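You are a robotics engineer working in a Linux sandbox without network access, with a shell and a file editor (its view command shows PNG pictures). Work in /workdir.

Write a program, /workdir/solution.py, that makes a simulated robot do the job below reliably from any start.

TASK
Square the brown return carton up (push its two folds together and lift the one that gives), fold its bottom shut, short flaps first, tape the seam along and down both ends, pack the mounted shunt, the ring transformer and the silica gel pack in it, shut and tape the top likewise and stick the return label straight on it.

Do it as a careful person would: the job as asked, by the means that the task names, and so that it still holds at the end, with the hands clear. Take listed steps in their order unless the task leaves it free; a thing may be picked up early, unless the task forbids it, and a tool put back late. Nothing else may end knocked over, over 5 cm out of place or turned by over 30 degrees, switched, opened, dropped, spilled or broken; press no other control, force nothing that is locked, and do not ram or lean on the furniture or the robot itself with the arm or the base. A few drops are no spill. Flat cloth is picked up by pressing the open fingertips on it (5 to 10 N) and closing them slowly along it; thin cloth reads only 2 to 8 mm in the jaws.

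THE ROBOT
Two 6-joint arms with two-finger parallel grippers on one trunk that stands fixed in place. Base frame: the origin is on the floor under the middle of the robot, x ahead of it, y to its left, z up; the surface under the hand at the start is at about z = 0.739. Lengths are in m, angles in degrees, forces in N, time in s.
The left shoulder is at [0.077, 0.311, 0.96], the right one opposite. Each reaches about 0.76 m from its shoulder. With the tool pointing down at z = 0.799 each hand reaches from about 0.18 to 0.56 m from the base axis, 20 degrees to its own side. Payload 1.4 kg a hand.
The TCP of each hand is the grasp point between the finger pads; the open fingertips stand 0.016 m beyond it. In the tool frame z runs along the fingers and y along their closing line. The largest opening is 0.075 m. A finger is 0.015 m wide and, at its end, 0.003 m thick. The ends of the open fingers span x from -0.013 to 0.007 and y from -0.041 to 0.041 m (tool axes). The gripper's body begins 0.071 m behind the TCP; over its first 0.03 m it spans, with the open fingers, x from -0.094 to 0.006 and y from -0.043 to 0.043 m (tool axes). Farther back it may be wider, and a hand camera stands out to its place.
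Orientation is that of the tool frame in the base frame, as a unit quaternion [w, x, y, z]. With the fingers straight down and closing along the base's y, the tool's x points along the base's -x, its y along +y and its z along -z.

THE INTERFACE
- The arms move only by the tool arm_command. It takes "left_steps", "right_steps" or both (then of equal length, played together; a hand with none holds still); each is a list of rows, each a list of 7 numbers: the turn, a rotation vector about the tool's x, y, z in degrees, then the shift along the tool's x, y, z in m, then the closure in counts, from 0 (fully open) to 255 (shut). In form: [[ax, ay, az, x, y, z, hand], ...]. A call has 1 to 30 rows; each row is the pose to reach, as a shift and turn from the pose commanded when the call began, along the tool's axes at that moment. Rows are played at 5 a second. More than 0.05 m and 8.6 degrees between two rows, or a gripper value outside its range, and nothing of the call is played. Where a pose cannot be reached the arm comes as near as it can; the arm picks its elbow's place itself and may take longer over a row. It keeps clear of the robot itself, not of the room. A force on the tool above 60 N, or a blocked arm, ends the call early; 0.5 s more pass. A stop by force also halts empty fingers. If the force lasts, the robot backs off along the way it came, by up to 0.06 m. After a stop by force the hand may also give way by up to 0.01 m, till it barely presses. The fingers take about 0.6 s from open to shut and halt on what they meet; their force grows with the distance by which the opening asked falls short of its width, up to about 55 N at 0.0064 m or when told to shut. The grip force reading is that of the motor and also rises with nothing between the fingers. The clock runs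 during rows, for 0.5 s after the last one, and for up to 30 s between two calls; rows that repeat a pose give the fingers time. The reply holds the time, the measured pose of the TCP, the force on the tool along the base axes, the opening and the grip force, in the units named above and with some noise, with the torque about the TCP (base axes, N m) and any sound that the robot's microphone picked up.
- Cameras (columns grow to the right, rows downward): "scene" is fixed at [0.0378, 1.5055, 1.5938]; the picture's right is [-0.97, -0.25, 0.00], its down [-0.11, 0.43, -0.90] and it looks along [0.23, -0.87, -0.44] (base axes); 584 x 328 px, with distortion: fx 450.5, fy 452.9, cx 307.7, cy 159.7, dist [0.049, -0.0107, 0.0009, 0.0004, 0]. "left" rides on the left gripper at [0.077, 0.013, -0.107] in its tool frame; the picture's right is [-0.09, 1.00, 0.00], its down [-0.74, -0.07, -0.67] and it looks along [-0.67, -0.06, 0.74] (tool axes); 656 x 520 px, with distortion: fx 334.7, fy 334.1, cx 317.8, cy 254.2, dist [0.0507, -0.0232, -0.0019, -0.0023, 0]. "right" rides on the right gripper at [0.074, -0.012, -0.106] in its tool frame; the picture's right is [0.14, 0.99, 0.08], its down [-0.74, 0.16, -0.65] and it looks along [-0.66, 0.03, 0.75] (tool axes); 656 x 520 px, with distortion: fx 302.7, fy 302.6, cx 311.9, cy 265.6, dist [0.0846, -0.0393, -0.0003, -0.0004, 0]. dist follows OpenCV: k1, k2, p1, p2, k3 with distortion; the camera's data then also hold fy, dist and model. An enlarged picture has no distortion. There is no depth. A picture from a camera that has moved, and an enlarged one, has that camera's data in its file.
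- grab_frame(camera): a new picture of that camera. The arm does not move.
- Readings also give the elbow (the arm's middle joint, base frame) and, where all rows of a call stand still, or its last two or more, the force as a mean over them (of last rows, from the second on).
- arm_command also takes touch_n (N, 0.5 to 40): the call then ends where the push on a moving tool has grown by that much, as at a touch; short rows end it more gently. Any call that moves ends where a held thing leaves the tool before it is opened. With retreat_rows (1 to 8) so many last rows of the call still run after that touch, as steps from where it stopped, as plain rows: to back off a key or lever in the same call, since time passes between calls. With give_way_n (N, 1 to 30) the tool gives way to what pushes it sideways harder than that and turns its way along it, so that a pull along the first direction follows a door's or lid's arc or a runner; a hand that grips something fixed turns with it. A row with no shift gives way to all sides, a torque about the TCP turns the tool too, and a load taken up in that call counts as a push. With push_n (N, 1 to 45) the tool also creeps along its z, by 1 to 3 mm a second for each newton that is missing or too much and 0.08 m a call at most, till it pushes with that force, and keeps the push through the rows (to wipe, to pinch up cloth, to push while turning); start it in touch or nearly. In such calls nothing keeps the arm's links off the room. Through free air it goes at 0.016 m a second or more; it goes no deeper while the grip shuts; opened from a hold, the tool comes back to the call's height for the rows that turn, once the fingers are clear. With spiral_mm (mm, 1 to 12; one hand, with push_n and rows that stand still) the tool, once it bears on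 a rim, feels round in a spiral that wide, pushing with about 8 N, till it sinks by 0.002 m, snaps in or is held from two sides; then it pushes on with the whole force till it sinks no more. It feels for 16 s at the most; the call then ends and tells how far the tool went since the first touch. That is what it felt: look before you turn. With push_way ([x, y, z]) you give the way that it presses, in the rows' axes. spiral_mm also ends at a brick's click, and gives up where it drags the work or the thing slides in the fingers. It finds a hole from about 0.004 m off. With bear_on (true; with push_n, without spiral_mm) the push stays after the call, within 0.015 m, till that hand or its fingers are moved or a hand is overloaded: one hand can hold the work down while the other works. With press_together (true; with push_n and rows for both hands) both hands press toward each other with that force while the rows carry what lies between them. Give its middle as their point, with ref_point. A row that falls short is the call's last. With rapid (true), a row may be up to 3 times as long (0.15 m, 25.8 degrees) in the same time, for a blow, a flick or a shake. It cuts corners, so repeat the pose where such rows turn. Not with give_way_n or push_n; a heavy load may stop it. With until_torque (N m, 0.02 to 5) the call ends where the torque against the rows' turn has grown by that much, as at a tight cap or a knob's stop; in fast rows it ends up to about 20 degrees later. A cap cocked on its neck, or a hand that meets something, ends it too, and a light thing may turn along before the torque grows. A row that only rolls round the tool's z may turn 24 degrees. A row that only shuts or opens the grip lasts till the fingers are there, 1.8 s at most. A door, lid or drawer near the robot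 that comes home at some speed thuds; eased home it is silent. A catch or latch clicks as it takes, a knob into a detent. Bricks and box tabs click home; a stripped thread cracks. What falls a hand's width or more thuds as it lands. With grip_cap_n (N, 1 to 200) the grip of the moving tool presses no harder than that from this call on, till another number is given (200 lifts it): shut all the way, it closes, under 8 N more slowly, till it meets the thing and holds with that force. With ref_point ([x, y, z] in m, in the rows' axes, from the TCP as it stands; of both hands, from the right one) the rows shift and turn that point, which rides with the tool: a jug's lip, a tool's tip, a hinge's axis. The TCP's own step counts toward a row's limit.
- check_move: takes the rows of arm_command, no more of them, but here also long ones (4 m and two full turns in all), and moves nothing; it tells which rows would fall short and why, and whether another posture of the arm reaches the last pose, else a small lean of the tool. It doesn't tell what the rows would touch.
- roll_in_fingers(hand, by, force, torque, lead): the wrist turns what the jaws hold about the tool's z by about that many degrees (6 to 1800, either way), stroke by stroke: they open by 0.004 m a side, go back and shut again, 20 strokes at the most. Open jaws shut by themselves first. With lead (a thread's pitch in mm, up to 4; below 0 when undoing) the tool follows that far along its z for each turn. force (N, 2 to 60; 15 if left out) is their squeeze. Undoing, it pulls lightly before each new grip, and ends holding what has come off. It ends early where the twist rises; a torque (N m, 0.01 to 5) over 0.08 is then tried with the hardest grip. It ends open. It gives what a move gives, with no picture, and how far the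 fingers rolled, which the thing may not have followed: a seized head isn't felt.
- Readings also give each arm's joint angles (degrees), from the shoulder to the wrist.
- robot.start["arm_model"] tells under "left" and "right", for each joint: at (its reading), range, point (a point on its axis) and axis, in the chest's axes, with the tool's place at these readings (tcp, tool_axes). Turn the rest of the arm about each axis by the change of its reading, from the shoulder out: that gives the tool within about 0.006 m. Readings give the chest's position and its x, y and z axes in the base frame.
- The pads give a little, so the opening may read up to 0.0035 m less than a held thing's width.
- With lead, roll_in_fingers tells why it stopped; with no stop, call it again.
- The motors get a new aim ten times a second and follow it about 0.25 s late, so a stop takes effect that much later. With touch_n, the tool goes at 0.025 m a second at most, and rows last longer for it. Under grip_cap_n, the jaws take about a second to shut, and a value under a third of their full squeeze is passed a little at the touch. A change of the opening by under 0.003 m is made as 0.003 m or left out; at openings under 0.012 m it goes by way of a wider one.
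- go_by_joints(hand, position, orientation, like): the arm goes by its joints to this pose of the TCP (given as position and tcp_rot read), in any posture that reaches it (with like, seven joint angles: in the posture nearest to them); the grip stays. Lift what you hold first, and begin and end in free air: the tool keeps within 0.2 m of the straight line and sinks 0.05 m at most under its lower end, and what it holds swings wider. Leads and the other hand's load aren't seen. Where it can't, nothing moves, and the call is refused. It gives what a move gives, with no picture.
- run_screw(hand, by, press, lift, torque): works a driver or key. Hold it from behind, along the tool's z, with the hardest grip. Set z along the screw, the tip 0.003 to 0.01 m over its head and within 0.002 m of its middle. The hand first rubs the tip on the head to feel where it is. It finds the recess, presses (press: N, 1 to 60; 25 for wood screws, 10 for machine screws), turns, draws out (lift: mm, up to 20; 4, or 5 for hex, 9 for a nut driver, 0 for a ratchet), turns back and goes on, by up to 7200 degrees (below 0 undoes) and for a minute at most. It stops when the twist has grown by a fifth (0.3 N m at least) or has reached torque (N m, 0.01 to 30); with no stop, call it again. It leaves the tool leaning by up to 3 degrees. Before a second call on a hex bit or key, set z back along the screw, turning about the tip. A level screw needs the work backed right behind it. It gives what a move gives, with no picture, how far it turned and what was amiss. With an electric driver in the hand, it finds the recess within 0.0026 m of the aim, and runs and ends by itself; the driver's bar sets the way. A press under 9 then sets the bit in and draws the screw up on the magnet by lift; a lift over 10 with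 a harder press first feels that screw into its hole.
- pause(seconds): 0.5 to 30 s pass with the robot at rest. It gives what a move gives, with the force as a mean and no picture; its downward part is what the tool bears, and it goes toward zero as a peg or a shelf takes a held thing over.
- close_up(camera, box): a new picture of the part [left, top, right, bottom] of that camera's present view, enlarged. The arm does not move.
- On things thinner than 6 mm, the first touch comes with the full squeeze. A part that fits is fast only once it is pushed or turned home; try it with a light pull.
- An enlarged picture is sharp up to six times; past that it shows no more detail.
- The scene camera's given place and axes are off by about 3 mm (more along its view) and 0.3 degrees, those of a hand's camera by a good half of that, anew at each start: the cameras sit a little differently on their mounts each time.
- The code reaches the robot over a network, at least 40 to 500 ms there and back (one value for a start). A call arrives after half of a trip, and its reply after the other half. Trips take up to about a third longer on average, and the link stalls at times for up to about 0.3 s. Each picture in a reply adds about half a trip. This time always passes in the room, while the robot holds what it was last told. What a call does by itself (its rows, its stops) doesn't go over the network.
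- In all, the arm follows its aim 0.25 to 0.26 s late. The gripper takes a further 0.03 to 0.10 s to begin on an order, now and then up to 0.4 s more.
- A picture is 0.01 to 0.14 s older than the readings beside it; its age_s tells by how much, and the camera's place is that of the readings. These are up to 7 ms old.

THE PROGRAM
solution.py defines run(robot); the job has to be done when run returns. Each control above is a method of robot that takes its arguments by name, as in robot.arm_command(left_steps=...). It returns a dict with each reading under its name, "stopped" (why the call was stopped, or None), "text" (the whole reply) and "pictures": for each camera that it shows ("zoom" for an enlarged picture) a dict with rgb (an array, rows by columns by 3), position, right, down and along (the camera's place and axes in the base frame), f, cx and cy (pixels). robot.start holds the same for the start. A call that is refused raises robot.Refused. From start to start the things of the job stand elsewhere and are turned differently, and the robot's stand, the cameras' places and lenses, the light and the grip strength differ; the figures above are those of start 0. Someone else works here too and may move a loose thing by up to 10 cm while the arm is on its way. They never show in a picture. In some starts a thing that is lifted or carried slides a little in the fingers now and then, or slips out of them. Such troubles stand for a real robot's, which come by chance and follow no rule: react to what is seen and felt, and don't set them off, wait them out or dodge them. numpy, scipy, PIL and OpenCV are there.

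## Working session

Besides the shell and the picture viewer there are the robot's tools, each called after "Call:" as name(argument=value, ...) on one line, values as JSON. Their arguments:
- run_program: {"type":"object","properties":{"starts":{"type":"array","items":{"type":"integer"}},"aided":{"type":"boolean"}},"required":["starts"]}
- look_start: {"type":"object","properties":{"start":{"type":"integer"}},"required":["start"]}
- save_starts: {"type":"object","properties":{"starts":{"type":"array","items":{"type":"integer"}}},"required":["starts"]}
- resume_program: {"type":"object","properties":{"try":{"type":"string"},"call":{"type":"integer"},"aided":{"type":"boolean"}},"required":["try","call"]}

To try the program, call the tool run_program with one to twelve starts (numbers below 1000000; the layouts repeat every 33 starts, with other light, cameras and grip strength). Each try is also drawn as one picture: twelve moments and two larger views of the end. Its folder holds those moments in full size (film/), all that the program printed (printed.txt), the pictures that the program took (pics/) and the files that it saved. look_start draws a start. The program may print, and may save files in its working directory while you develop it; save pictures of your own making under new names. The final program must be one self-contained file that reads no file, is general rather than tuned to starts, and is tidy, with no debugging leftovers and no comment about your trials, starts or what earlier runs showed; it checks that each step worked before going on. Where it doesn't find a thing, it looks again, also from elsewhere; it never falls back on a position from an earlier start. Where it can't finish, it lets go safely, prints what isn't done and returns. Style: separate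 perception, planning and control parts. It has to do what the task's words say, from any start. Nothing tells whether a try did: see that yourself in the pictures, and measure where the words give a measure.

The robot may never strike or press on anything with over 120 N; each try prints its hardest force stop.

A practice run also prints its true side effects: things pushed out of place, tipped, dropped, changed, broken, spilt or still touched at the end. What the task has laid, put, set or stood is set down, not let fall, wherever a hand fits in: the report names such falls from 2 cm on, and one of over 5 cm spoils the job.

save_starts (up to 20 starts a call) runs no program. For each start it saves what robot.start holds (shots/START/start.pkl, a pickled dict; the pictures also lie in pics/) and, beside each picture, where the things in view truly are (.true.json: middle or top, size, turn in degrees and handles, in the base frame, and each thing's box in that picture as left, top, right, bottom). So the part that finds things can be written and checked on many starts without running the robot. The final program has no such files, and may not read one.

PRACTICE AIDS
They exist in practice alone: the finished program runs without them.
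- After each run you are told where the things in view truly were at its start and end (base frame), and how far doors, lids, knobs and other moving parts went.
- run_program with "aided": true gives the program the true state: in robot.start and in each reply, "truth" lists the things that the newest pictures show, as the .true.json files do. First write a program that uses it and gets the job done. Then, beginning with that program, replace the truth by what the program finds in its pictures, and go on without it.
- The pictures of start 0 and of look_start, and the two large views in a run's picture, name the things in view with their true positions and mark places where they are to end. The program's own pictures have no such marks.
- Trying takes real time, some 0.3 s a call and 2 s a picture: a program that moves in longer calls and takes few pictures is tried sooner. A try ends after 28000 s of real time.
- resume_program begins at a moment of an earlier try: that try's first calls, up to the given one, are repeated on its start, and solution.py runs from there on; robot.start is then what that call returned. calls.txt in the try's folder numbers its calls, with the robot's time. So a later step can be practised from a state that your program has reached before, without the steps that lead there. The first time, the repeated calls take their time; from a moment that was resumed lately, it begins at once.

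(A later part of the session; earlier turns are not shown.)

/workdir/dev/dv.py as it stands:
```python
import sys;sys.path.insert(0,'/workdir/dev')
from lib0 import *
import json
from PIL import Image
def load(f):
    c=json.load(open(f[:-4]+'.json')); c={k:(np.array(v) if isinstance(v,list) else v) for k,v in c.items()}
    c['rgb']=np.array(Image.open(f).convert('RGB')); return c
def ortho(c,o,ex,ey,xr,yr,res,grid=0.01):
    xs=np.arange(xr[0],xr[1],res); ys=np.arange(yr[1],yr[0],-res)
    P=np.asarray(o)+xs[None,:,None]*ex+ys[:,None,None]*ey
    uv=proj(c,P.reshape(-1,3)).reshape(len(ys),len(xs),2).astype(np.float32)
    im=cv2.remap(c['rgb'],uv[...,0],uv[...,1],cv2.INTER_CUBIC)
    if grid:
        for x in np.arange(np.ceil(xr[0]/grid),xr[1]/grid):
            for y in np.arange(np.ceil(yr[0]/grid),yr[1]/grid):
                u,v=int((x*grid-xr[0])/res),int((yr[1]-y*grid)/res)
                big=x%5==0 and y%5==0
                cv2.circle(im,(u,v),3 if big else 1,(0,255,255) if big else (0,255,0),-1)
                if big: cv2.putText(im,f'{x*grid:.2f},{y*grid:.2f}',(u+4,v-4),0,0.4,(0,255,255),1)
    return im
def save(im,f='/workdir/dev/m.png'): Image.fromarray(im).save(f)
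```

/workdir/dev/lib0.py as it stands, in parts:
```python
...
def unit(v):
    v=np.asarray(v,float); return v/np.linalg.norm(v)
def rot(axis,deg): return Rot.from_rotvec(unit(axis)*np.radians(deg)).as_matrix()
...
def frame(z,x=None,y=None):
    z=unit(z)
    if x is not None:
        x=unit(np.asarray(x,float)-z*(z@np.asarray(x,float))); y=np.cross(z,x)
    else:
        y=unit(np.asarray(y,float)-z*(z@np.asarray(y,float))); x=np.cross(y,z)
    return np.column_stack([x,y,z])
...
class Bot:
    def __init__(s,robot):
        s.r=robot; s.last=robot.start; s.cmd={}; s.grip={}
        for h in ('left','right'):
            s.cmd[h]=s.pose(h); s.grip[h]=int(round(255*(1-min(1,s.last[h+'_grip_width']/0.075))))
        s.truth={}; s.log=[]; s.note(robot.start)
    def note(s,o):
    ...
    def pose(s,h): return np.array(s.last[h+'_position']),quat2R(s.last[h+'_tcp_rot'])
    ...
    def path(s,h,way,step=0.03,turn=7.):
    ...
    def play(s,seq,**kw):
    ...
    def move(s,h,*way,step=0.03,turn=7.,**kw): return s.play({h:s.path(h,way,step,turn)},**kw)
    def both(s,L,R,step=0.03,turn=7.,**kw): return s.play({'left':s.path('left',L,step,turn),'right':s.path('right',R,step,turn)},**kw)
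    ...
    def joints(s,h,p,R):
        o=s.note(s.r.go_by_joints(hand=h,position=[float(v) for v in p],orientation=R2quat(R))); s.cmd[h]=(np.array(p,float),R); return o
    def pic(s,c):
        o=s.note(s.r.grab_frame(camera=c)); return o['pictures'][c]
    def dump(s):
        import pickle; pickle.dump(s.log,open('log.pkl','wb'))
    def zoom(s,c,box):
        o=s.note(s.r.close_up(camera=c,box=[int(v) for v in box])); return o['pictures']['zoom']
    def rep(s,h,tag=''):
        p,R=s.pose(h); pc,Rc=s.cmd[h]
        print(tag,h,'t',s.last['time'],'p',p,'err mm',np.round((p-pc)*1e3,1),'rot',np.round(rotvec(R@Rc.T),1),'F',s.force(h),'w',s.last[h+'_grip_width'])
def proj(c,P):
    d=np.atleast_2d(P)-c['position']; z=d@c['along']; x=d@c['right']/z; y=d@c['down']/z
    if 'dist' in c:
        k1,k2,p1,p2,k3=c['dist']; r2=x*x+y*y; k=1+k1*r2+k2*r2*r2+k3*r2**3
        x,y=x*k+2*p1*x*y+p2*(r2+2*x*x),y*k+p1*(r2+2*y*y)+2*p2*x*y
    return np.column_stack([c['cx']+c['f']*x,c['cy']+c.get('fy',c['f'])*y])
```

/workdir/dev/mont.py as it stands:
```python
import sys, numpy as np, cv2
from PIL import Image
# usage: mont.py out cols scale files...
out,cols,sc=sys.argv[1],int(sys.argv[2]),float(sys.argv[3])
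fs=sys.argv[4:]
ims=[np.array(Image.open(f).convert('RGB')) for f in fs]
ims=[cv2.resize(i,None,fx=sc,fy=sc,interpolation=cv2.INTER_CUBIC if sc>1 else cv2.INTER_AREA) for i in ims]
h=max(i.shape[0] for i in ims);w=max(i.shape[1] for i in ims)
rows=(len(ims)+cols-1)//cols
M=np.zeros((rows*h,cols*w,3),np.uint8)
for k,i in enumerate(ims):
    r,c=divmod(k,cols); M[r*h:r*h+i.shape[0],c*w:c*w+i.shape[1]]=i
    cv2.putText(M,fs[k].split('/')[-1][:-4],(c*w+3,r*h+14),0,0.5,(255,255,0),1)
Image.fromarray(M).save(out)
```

```bash
cd /workdir; cat >> dev/lib0.py <<'EOF'
def carton(b):
    T=b.truth['brown return carton']; return np.array(T['centre']),rot(Z,T['yaw'])
def state(b,tag='',zoom=True,at=None,r=0.3):
    c=b.scene
    p=np.array(b.truth['brown return carton']['centre'])+[0,-0.03,0.07] if at is None else np.array(at)
    u,v=proj(c,p)[0]; k=c['f']/((p-c['position'])@c['along'])*r
    u=np.clip(u,k,583-k); v=np.clip(v,k*.56,327-k*.56)
    old=b.truth; b.truth={}
    b.zoom('scene',[max(0,u-k),max(0,v-k*.56),min(583,u+k),min(327,v+k*.56)])
    new=b.truth; b.truth={**old,**new}
    T=new.get('brown return carton',{})
    print('STATE',tag,T.get('centre'),T.get('yaw'),T.get('tilt'),{''.join(w[0] for w in k.split()).replace('bbf','Bb').replace('fbf','Fb').replace('lbf','Lb').replace('rbf','Rb').replace('btf','Bt').replace('ftf','Ft').replace('ltf','Lt').replace('rtf','Rt'):v['now'] for k,v in sorted(new.items()) if 'now' in v})
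def settle(b,h,p,R,n=2):
    b.move(h,(p,R)); b.play({h:[(*b.cmd[h],b.grip[h])]*2})
    for i in range(n):
        e=p-b.pose(h)[0]
        if np.linalg.norm(e)<0.0015: break
        b.move(h,(b.cmd[h][0]+e,R))
EOF
sed -i 's/s.truth={}; s.log=\[\]; s.note(robot.start)/s.truth={}; s.log=[]; s.note(robot.start); s.scene=(robot.start.get("pictures") or {}).get("scene") or s.pic("scene")/' dev/lib0.py
cat > dev/e1.py <<'EOF'
def run(robot):
    b=Bot(robot); o,C=carton(b); o[2]-=0.002; ex,ey=C[:,0],C[:,1]
    def tool(d,el): return frame(d*np.cos(np.radians(el))-Z*np.sin(np.radians(el)),x=-ey)
    def tcp(tip,R):   # lower finger tip -> tcp
        s=-np.sign(R[2,1]); return tip-R@[-0.003,0.039*s,0.016]
    RL=tool(ex,55); RR=tool(-ex,40)
    tl=o-ex*0.135; tr=o+ex*0.275
    b.joints('left',tcp(tl+Z*0.12,RL),RL); b.joints('right',tcp(tr+Z*0.12,RR),RR)
    for h,t,R in (('left',tl,RL),('right',tr,RR)):
        settle(b,h,tcp(t+Z*0.025,R),R); b.rep(h); b.pic(h)
        r=b.move(h,(b.cmd[h][0]-Z*0.045,R),step=0.003,touch_n=4); b.rep(h,'touch')
        print([k for k in r['text'].split('\n') if not k.startswith(('left_','right_','chest'))], 'tip',b.pose(h)[0]-tcp(t,b.pose(h)[1]))
        b.play({h:[(*b.cmd[h],0)]*3}); b.rep(h,'still')
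    state(b,'down')
    pl=b.cmd['left'][0]; pr=b.cmd['right'][0]
    b.both([(pl+ex*0.027,RL)],[(pr-ex*0.02,RR)],step=0.004); b.rep('left');b.rep('right')
    state(b,'in'); b.pic('right')
    dz=pr-tcp(tr,RR)
    def arc(th):
        a=np.radians(th); s=0.145-0.035*min(1,th/90)
        return tcp(o+ex*(0.11+s*np.cos(a))+Z*s*np.sin(a),RR)+dz*(1-min(1,th/90))
    th0=0
    for th in (15,35,60,90):
        b.move('right',*[(arc(t),RR) for t in np.linspace(th0,th,6)[1:]],step=0.01); th0=th; b.rep('left');b.rep('right'); state(b,th)
    b.move('right',*[(arc(t)+ex*0.02+Z*0.01,RR) for t in np.linspace(90,40,8)],step=0.01); state(b,'released')
    b.dump()
EOF
cat dev/lib0.py dev/e1.py > solution.py
```

```text
(no output)
```

Call:
run_program(starts=[17], aided=true)

```text
start 17: the program ran to its end; ended at 37 s after 30 calls; force stops 0; side effects: none; picture: runs/008_start17/film.png
truly, at the start (base frame, m): brown return carton middle [0.493, 0.054, 0.749], turned -95.0 degrees; mounted shunt middle [0.606, 0.211, 0.763], turned 17.0 degrees; brown return carton inside top [0.443, 0.058, 0.826], turned -95.0 degrees; ring transformer middle [0.515, 0.306, 0.767], turned 81.0 degrees; silica gel pack middle [0.402, 0.252, 0.761], turned -6.0 degrees; return label middle [0.555, -0.468, 0.823], turned -95.0 degrees; brown return carton back bottom flap middle [0.387, -0.088, 0.758], turned to 0.0 degrees (shut 90.0, open 0.0); brown return carton right bottom flap middle [0.388, -0.123, 0.752], turned to -0.0 degrees (shut 90.0, open 0.0); brown return carton front bottom flap middle [0.399, 0.062, 0.749], turned to 0.0 degrees (shut 90.0, open 0.0); brown return carton left bottom flap middle [0.406, 0.096, 0.756], turned to 0.0 degrees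 (shut 90.0, open 0.0); brown return carton back wall middle [0.481, -0.095, 0.758], turned to 178.0 degrees (shut 90.0, open 0.0); brown return carton left wall middle [0.496, 0.089, 0.756], turned to 2.0 degrees (shut 90.0, open 0.0); brown return carton back top flap middle [0.574, -0.103, 0.758], turned to 0.0 degrees (shut 90.0, open 0.0); brown return carton left top flap middle [0.585, 0.082, 0.756], turned to 0.0 degrees (shut 90.0, open 0.0); brown return carton front top flap middle [0.586, 0.046, 0.749], turned to 0.0 degrees (shut 90.0, open 0.0); red tape gun middle [0.476, -0.328, 0.777], turned 18.0 degrees
truly, at the end (base frame, m): brown return carton middle [0.493, 0.054, 0.749], turned -95.0 degrees; mounted shunt middle [0.606, 0.211, 0.763], turned 17.0 degrees; brown return carton inside top [0.443, 0.058, 0.826], turned -95.0 degrees; ring transformer middle [0.515, 0.306, 0.767], turned 81.0 degrees; silica gel pack middle [0.402, 0.252, 0.761], turned -6.0 degrees; brown return carton left wall middle [0.496, 0.089, 0.756], turned to 2.0 degrees (shut 90.0, open 0.0); brown return carton left top flap middle [0.585, 0.082, 0.756], turned to 0.0 degrees (shut 90.0, open 0.0); brown return carton left bottom flap middle [0.406, 0.096, 0.756], turned to 0.0 degrees (shut 90.0, open 0.0); brown return carton front top flap middle [0.586, 0.046, 0.749], turned to 0.0 degrees (shut 90.0, open 0.0); brown return carton front bottom flap middle [0.399, 0.062, 0.749], turned to 0.0 degrees (shut 90.0, open 0.0); brown return carton right wall middle [0.478, -0.131, 0.752], turned to 2.0 degrees (shut 90.0, open 0.0); brown return carton back wall middle [0.481, -0.095, 0.758], turned to 178.0 degrees (shut 90.0, open 0.0); brown return carton right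 bottom flap middle [0.388, -0.123, 0.752], turned to -0.0 degrees (shut 90.0, open 0.0); brown return carton right top flap middle [0.567, -0.138, 0.752], turned to -0.0 degrees (shut 90.0, open 0.0); brown return carton back bottom flap middle [0.387, -0.088, 0.758], turned to 0.0 degrees (shut 90.0, open 0.0); brown return carton back top flap middle [0.574, -0.103, 0.758], turned to 0.0 degrees (shut 90.0, open 0.0)
truly, parts that move: brown return carton back bottom flap turns from 90 (shut) to 0 (open) degrees: 0 at the start, 0 to 0 on the way, 0 at the end; brown return carton right bottom flap turns from 90 (shut) to 0 (open) degrees: -0 at the start, -0 to -0 on the way, -0 at the end; brown return carton front bottom flap turns from 90 (shut) to 0 (open) degrees: 0 at the start, 0 to 0 on the way, 0 at the end; brown return carton left bottom flap turns from 90 (shut) to 0 (open) degrees: 0 at the start, 0 to 0 on the way, 0 at the end; brown return carton back wall turns from 90 (shut) to 0 (open) degrees: 178 at the start, 178 to 178 on the way, 178 at the end; brown return carton left wall turns from 90 (shut) to 0 (open) degrees: 2 at the start, 2 to 2 on the way, 2 at the end; brown return carton back top flap turns from 90 (shut) to 0 (open) degrees: 0 at the start, 0 to 0 on the way, 0 at the end; brown return carton left top flap turns from 90 (shut) to 0 (open) degrees: 0 at the start, 0 to 0 on the way, 0 at the end
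-120.0]", "stopped in row 3 (right hand): the force on the tool changed by as much as was asked; the commanded pose now lies on the row's line, as far along as the tool got"] tip [0.0062 0.0045 0.0352]
still right t 19.6 p [ 0.4736 -0.2044  0.8229] err mm [0. 0. 0.] rot [0. 0. 0.] F [ 2.3 -0.7  0.6] w 0.0747
STATE down [0.493, 0.054, 0.749] -95.0 0 {'bw': 178.0, 'Fb': 0.0, 'Ft': 0.0, 'Lb': 0.0, 'Lt': 0.0, 'lw': 2.0, 'Rb': -0.0, 'Rt': -0.0, 'rw': 2.0}
 left t 22.0 p [0.5032 0.1445 0.7892] err mm [-0.   4.5  4.2] rot [ 0.7 -1.  -0.2] F [-6.5  1.6  1.3] w 0.075
 right t 22.0 p [ 0.4689 -0.1867  0.8185] err mm [-6.4 -2.2 -4.4] rot [0.7 1.1 0.1] F [ 2.4 -1.   0.7] w 0.075
STATE in [0.493, 0.054, 0.749] -95.0 0 {'Bb': 0.0, 'bw': 178.0, 'Fb': 0.0, 'Ft': 0.0, 'Lb': 0.0, 'Lt': 0.0, 'lw': 2.0, 'Rb': -0.0, 'Rt': -0.0, 'rw': 2.0}
 left t 24.4 p [0.5032 0.1443 0.7893] err mm [-0.   4.3  4.3] rot [ 0.7 -0.9 -0.1] F [-4.8  0.4  1.3] w 0.075
 right t 24.4 p [ 0.4682 -0.1769  0.8387] err mm [ -7.   -2.5 -14.3] rot [0.2 1.2 0.2] F [-0.1 -2.2 -2.1] w 0.075
STATE 15 [0.493, 0.054, 0.749] -95.0 0 {'Bb': 0.0, 'Bt': 0.0, 'bw': 178.0, 'Fb': 0.0, 'Ft': 0.0, 'Lb': 0.0, 'Lt': 0.0, 'lw': 2.0, 'Rb': -0.0, 'rw': 2.0}
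 left t 26.4 p [0.5032 0.1443 0.7893] err mm [-0.   4.3  4.3] rot [ 0.7 -0.9 -0.1] F [-6.   2.1  0.3] w 0.075
 right t 26.4 p [ 0.4708 -0.1505  0.8699] err mm [ -5.3  -2.3 -14.5] rot [0.  1.3 0.3] F [ 0.4 -0.1 -0.9] w 0.075
STATE 35 [0.493, 0.054, 0.749] -95.0 0 {'Bb': 0.0, 'Bt': 0.0, 'bw': 178.0, 'Fb': 0.0, 'Ft': 0.0, 'Lb': 0.0, 'Lt': 0.0, 'lw': 2.0, 'Rb': -0.0, 'rw': 2.0}
 left t 29.4 p [0.5032 0.1443 0.7893] err mm [-0.   4.3  4.3] rot [ 0.7 -0.9 -0.1] F [-5.   1.2  0.8] w 0.075
 right t 29.4 p [ 0.4685 -0.1039  0.8881] err mm [ -9.9  -1.6 -16.3] rot [-0.5  2.8  0.4] F [ 2.4 -0.9 -2.9] w 0.075
STATE 60 [0.493, 0.054, 0.749] -95.0 0 {'Bb': 0.0, 'Bt': 0.0, 'bw': 178.0, 'Fb': 0.0, 'Ft': 0.0, 'Lb': 0.0, 'Lt': 0.0, 'lw': 2.0, 'Rb': -0.0, 'rw': 2.0}
 left t 32.5 p [0.5032 0.1443 0.7893] err mm [-0.   4.3  4.3] rot [ 0.7 -0.9 -0.1] F [-4.6  0.9  0.4] w 0.075
 right t 32.5 p [ 0.4739 -0.0469  0.897 ] err mm [-7.6 -4.3 -0.2] rot [-0.4  0.9  0.5] F [-4.1 -1.3 -1.1] w 0.075
STATE 90 [0.493, 0.054, 0.749] -95.0 0 {'Bb': 0.0, 'Bt': 0.0, 'bw': 178.0, 'Fb': 0.0, 'Ft': 0.0, 'Lb': 0.0, 'Lt': 0.0, 'lw': 2.0, 'Rb': -0.0, 'rw': 2.0}
STATE released [0.493, 0.054, 0.749] -95.0 0 {'Bb': 0.0, 'Bt': 0.0, 'bw': 178.0, 'Fb': 0.0, 'Ft': 0.0, 'Lb': 0.0, 'Lt': 0.0, 'lw': 2.0, 'Rb': -0.0, 'rw': 2.0}
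```

```bash
cd /workdir; d=$(ls -d runs/* | tail -1); python3 dev/mont.py dev/m.png 4 0.8 $(ls $d/pics/*.png | grep -v 000_)
```

```text
(no output)
```

View /workdir/dev/m.png

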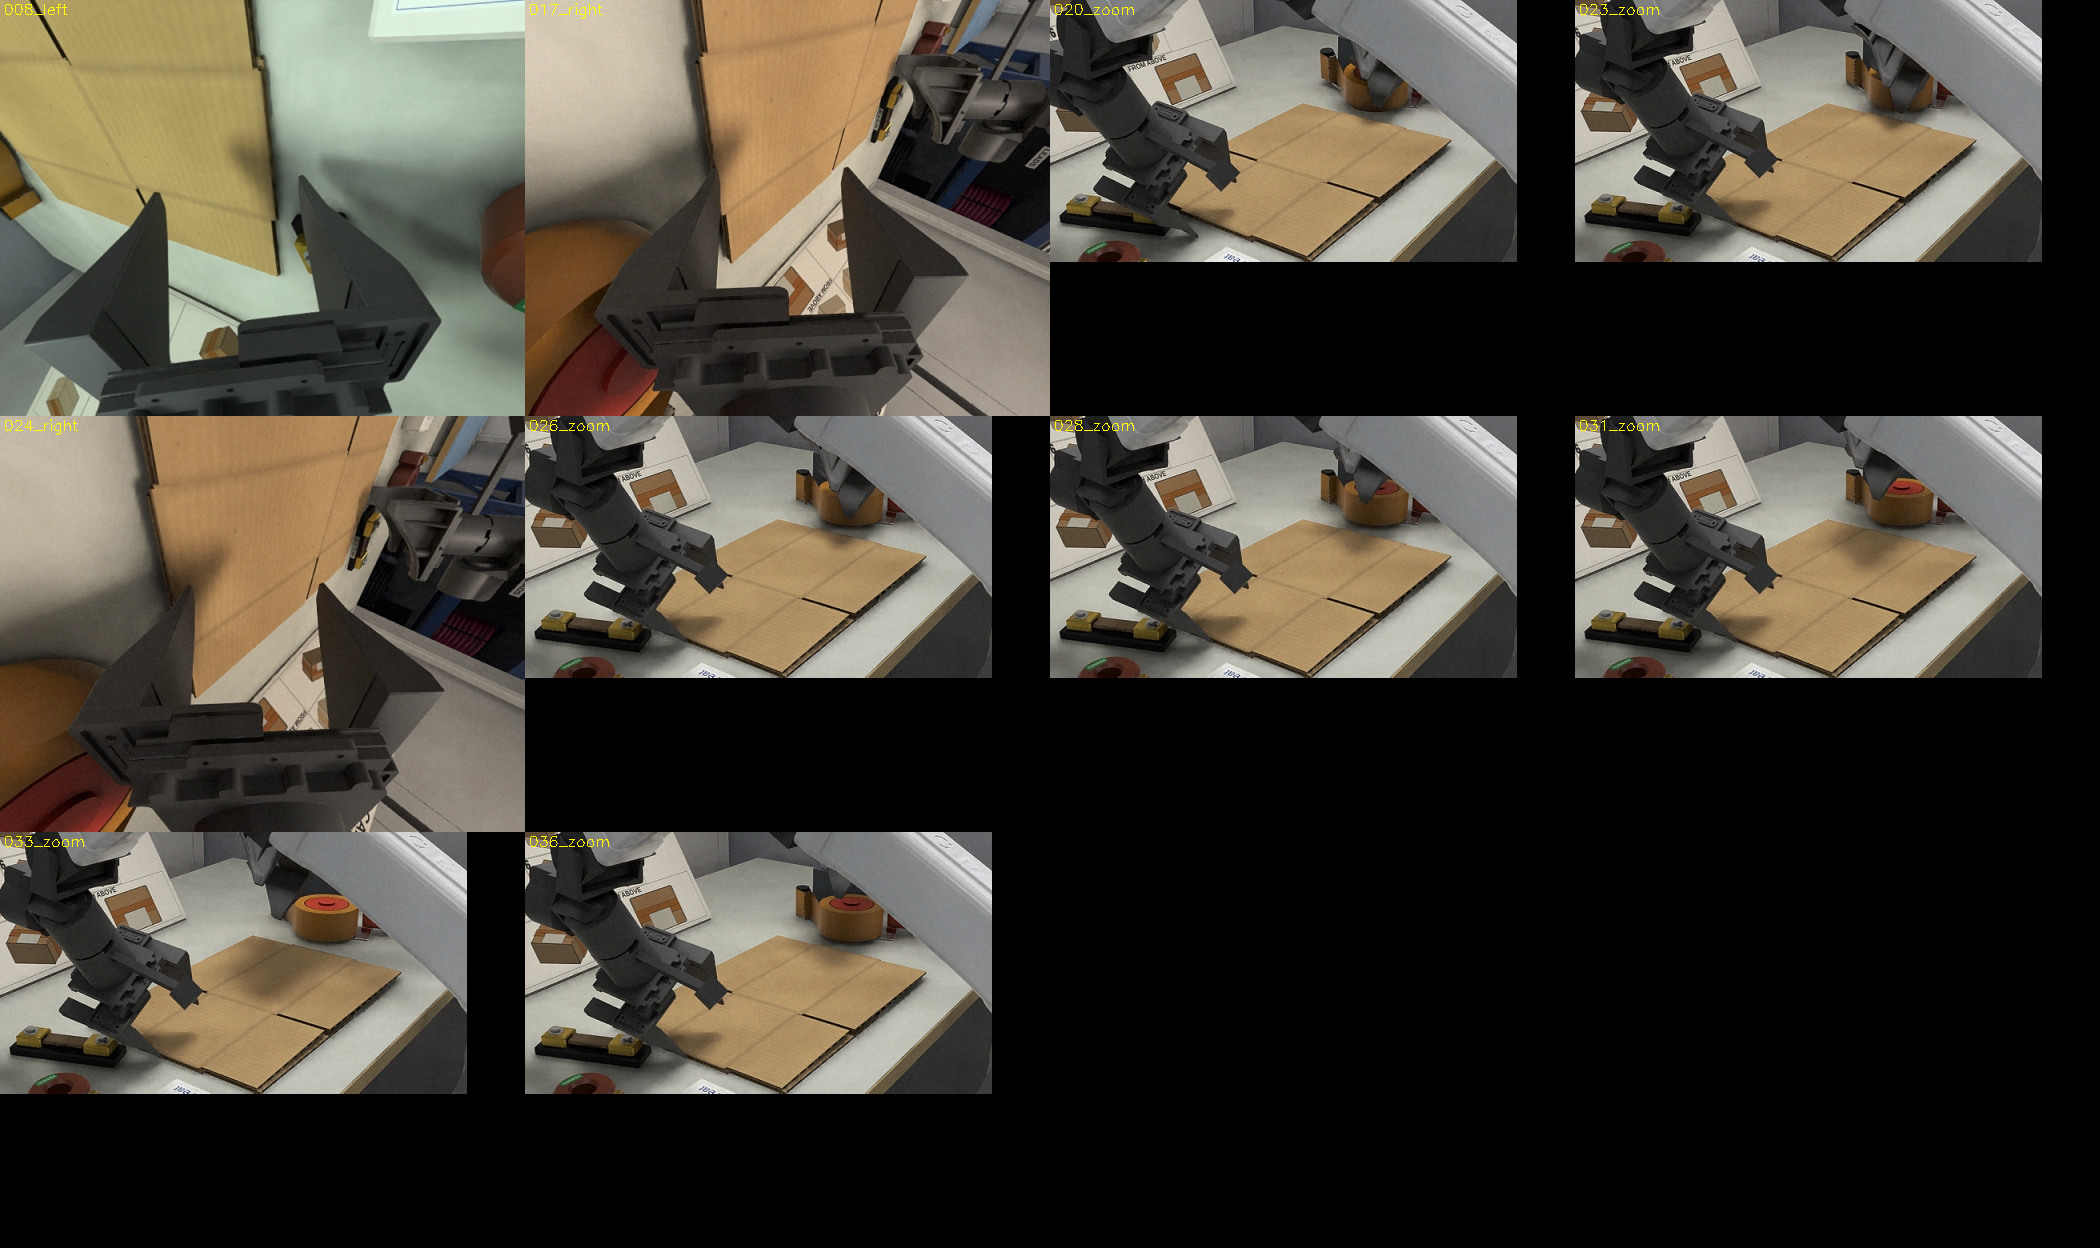

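```bash
cd /workdir; d=runs/008_start17; head -12 $d/printed.txt | cut -c1-400; python3 - <<'EOF'
import sys;sys.path.insert(0,'/workdir/dev')
from dv import *
a=load('/workdir/runs/008_start17/pics/017_right.png')['rgb'][0:260,440:656]
b=load('/workdir/runs/008_start17/pics/020_zoom.png')['rgb'][20:320,0:300]
g=lambda i:(255*(i/255.)**0.6).astype(np.uint8)
save(np.hstack([cv2.resize(g(a),(648,780),interpolation=cv2.INTER_CUBIC),cv2.resize(g(b),(780,780),interpolation=cv2.INTER_CUBIC)]))
EOF
```

```text
 left t 7.3 p [0.5003 0.1667 0.8055] err mm [0.8 4.  5.2] rot [ 0.8 -0.9  0.3] F [-7.9 -0.8  0. ] w 0.075
STOPPED stopped in row 13 (left hand): the force on the tool changed by as much as was asked; the commanded pose now lies on the row's line, as far along as the tool got
touch left t 10.8 p [0.5056 0.1669 0.785 ] err mm [0. 0. 0.] rot [0. 0. 0.] F [1.1 0.8 1.2] w 0.075
['time: 10.8', "left joints allow a turn about the tool's z of: [120.0, -120.0]", "stopped in row 13 (left hand): the force on the tool changed by as much as was asked; the commanded pose now lies on the row's line, as far along as the tool got"] tip [0.0065 0.0014 0.003 ]
still left t 12.2 p [0.5056 0.1669 0.785 ] err mm [0. 0. 0.] rot [0. 0. 0.] F [0.1 0.7 1.4] w 0.075
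 right t 16.6 p [ 0.4705 -0.2057  0.8216] err mm [-3.  -3.6 33.8] rot [ 1.9 -0.2 -1.3] F [-6.3 -0.2 11.7] w 0.0743
STOPPED stopped in row 3 (right hand): the force on the tool changed by as much as was asked; the commanded pose now lies on the row's line, as far along as the tool got
touch right t 18.3 p [ 0.4736 -0.2044  0.8229] err mm [0. 0. 0.] rot [0. 0. 0.] F [ 0.7 -0.2  0.6] w 0.0747
['time: 18.3', "right joints allow a turn about the tool's z of: [120.0, -120.0]", "stopped in row 3 (right hand): the force on the tool changed by as much as was asked; the commanded pose now lies on the row's line, as far along as the tool got"] tip [0.0062 0.0045 0.0352]
still right t 19.6 p [ 0.4736 -0.2044  0.8229] err mm [0. 0. 0.] rot [0. 0. 0.] F [ 2.3 -0.7  0.6] w 0.0747
STATE down [0.493, 0.054, 0.749] -95.0 0 {'bw': 178.0, 'Fb': 0.0, 'Ft': 0.0, 'Lb': 0.0, 'Lt': 0.0, 'lw': 2.0, 'Rb': -0.0, 'Rt': -0.0, 'rw': 2.0}
 left t 22.0 p [0.5032 0.1445 0.7892] err mm [-0.   4.5  4.2] rot [ 0.7 -1.  -0.2] F [-6.5  1.6  1.3] w 0.075
```

View /workdir/dev/m.png

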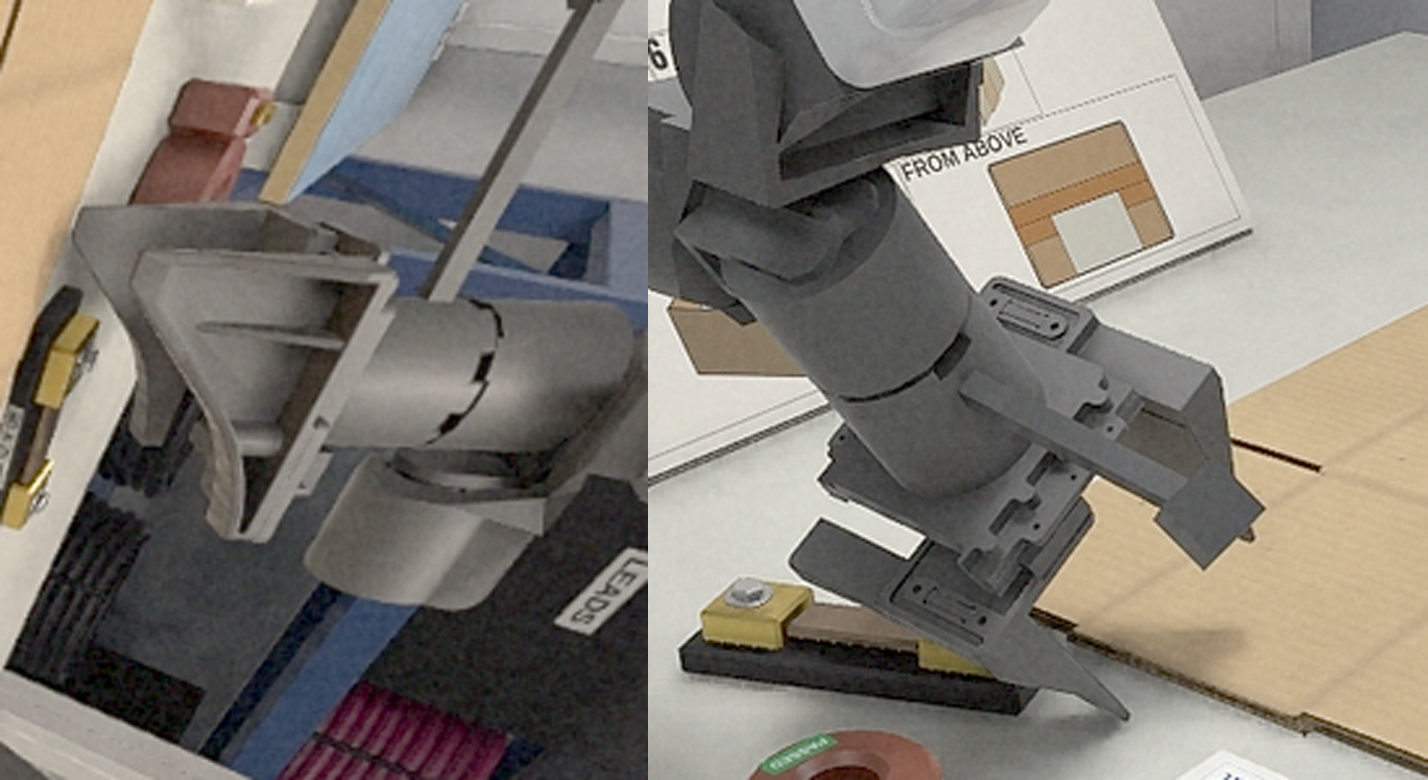

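```bash
cd /workdir; cat > dev/e1.py <<'EOF'
def run(robot):
    import pickle
    b=Bot(robot); c=b.scene; out=[]
    b.joints('right',[0.3,-0.4,0.95],frame([0,0,-1],x=[-1,0,0]))
    p=np.array([0.42,0.25,0.88]); v=unit(p+Z*0.07-c['position']); z=unit(-Z-v*(v@-Z))
    for R,g in ((frame(z,y=-v),0),(frame(z,x=-v),0),(frame(z,x=-v),255)):
        b.move('left',(p,R,g)); b.play({'left':[(p,R,g)]*4}); b.rep('left')
        q=p-R[:,2]*0.08
        u,w=proj(c,q)[0]; k=c['f']/((q-c['position'])@c['along'])*0.24
        b.zoom('scene',[u-k,max(0,w-k*.56),u+k,w+k*.56]); out.append(b.pose('left'))
    b.pic('left')
    pickle.dump(out,open('p.pkl','wb'))
EOF
cat dev/lib0.py dev/e1.py > solution.py
```

```text
(no output)
```

Call:
run_program(starts=[4])

```text
start 4: the program ran to its end; ended at 15 s after 11 calls; force stops 0; side effects: none; picture: runs/009_start4/film.png
truly, at the start (base frame, m): brown return carton middle [0.449, 0.084, 0.747], turned -79.0 degrees; mounted shunt middle [0.529, 0.278, 0.76], turned 79.0 degrees; brown return carton inside top [0.4, 0.074, 0.823], turned -79.0 degrees; ring transformer middle [0.458, 0.356, 0.762], turned 175.0 degrees; silica gel pack middle [0.72, 0.2, 0.759], turned 60.0 degrees; return label middle [0.582, -0.502, 0.82], turned -98.0 degrees; brown return carton left bottom flap middle [0.354, 0.101, 0.753], turned to 0.0 degrees (shut 90.0, open 0.0); brown return carton left wall middle [0.442, 0.118, 0.753], turned to 2.0 degrees (shut 90.0, open 0.0); brown return carton back bottom flap middle [0.386, -0.082, 0.756], turned to 0.0 degrees (shut 90.0, open 0.0); brown return carton front bottom flap middle [0.357, 0.065, 0.747], turned to 0.0 degrees (shut 90.0, open 0.0); brown return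 carton left top flap middle [0.53, 0.136, 0.753], turned to 0.0 degrees (shut 90.0, open 0.0); brown return carton back wall middle [0.478, -0.063, 0.756], turned to 178.0 degrees (shut 90.0, open 0.0); brown return carton front top flap middle [0.541, 0.103, 0.747], turned to 0.0 degrees (shut 90.0, open 0.0); red tape gun middle [0.418, -0.29, 0.774], turned 10.0 degrees; brown return carton back top flap middle [0.57, -0.044, 0.756], turned to 0.0 degrees (shut 90.0, open 0.0)
truly, at the end (base frame, m): brown return carton middle [0.449, 0.084, 0.747], turned -79.0 degrees; mounted shunt middle [0.529, 0.278, 0.76], turned 79.0 degrees; brown return carton inside top [0.4, 0.074, 0.823], turned -79.0 degrees; ring transformer middle [0.458, 0.356, 0.762], turned 175.0 degrees; silica gel pack middle [0.72, 0.2, 0.759], turned 60.0 degrees; return label middle [0.582, -0.502, 0.82], turned -98.0 degrees; brown return carton left wall middle [0.442, 0.118, 0.753], turned to 2.0 degrees (shut 90.0, open 0.0); brown return carton left top flap middle [0.53, 0.136, 0.753], turned to 0.0 degrees (shut 90.0, open 0.0); brown return carton left bottom flap middle [0.354, 0.101, 0.753], turned to 0.0 degrees (shut 90.0, open 0.0); brown return carton front top flap middle [0.541, 0.103, 0.747], turned to 0.0 degrees (shut 90.0, open 0.0); brown return carton front bottom flap middle [0.357, 0.065, 0.747], turned to 0.0 degrees (shut 90.0, open 0.0); red tape gun middle [0.418, -0.29, 0.774], turned 10.0 degrees; brown return carton back wall middle [0.478, -0.063, 0.756], turned to 178.0 degrees (shut 90.0, open 0.0); brown return carton back top flap middle [0.57, -0.044, 0.756], turned to 0.0 degrees (shut 90.0, open 0.0); brown return carton back bottom flap middle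 [0.386, -0.082, 0.756], turned to 0.0 degrees (shut 90.0, open 0.0); brown return carton right bottom flap middle [0.397, -0.115, 0.749], turned to -0.0 degrees (shut 90.0, open 0.0)
truly, parts that move: brown return carton left bottom flap turns from 90 (shut) to 0 (open) degrees: 0 at the start, 0 to 0 on the way, 0 at the end; brown return carton left wall turns from 90 (shut) to 0 (open) degrees: 2 at the start, 2 to 2 on the way, 2 at the end; brown return carton back bottom flap turns from 90 (shut) to 0 (open) degrees: 0 at the start, 0 to 0 on the way, 0 at the end; brown return carton front bottom flap turns from 90 (shut) to 0 (open) degrees: 0 at the start, 0 to 0 on the way, 0 at the end; brown return carton left top flap turns from 90 (shut) to 0 (open) degrees: 0 at the start, 0 to 0 on the way, 0 at the end; brown return carton back wall turns from 90 (shut) to 0 (open) degrees: 178 at the start, 178 to 178 on the way, 178 at the end; brown return carton front top flap turns from 90 (shut) to 0 (open) degrees: 0 at the start, 0 to 0 on the way, 0 at the end; brown return carton back top flap turns from 90 (shut) to 0 (open) degrees: 0 at the start, 0 to 0 on the way, 0 at the end
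 left t 5.1 p [0.4192 0.247  0.8797] err mm [-0.8 -3.  -0.3] rot [-1.  -0.1 -0.6] F [-7.3  1.6 -1.2] w 0.075
 left t 10.4 p [0.4187 0.2542 0.8735] err mm [-1.3  4.2 -6.5] rot [1.5 1.3 0.6] F [ 7.  -2.6 -1. ] w 0.075
 left t 13.7 p [0.4182 0.2535 0.8727] err mm [-1.8  3.5 -7.3] rot [1.4 1.1 0.6] F [ 4.4 -1.9 -1.2] w 0.0
```

```bash
cd /workdir; python3 - <<'EOF'
import sys,glob,pickle;sys.path.insert(0,'/workdir/dev')
from dv import *
d=sorted(glob.glob('/workdir/runs/*'))[-1]
P=pickle.load(open(d+'/p.pkl','rb')); fs=sorted(glob.glob(d+'/pics/*zoom.png'))
ims=[]
for (p,R),f,k in zip(P,fs,(0,1,1)):
    c=load(f); c['rgb']=(255*(c['rgb']/255.)**0.6).astype(np.uint8)
    ims.append(ortho(c,p,R[:,k],-R[:,2],(-0.13,0.13),(-0.03,0.22),0.0004))
save(np.hstack(ims))
EOF
```

```text
(no output)
```

View /workdir/dev/m.png

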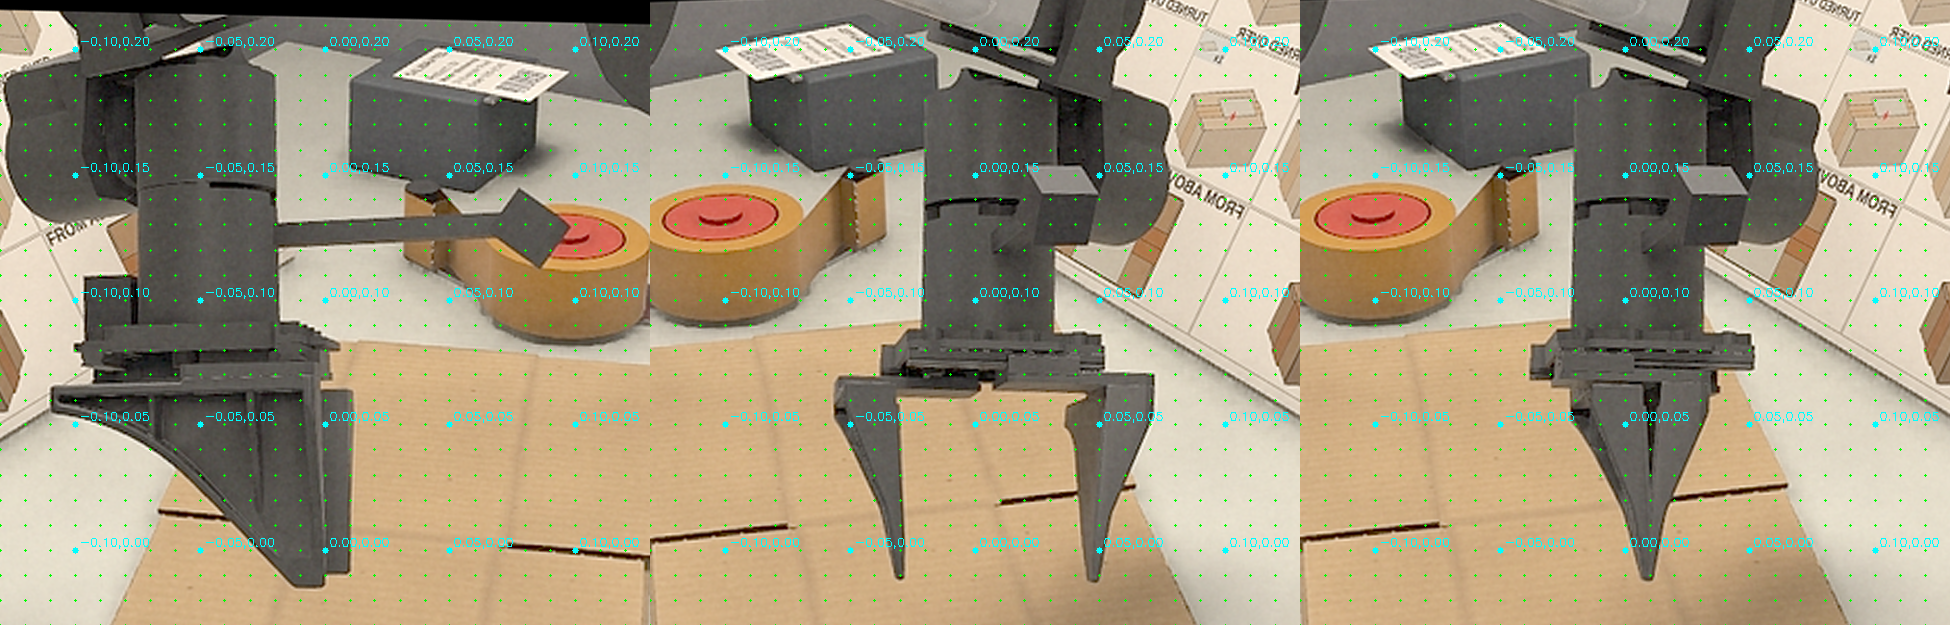

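```bash
cd /workdir
python3 - <<'EOF'
import sys,pickle;sys.path.insert(0,'/workdir/dev')
from dv import *
ims=[]
for i in range(33):
    th={}
    for c in ['scene','right','left']:
        for t in json.load(open(f'/workdir/shots/{i}/pics/000_{c}.true.json'))['things']: th[t['name']]=t
    s=pickle.load(open(f'/workdir/shots/{i}/start.pkl','rb'))
    z=th['mounted shunt']['foot_top_z'][0]; res=0.0045
    im=ortho(s['pictures']['scene'],[0,0,z],-Y,X,(-0.75,0.75),(0.05,1.05),res,grid=0)
    px=lambda p:(int((-p[1]+0.75)/res),int((1.05-p[0])/res))
    for n,t in th.items():
        if 'size' in t and 'centre' in t:
            R=rot(Z,t['yaw']);a,b=t['size'][0]/2,t['size'][1]/2;q=[(-a,-b),(a,-b),(a,b),(-a,b)]
            if n=='brown return carton': q=[(-.11,-.13),(.26,-.13),(.26,.13),(-.11,.13)]
            cv2.polylines(im,[np.array([px(t['centre']+R@[u,v,0]) for u,v in q])],True,(255,0,255),1)
    for y in(-.3,.3): cv2.circle(im,px([.06,y]),int(.5/res),(0,255,0),1)
    cv2.putText(im,str(i),(3,20),0,0.7,(255,255,0),2)
    ims.append(im)
ims+= [ims[0]*0]*3
save(np.vstack([np.hstack(ims[r*6:r*6+6]) for r in range(6)]))
EOF
```

```text
(no output)
```

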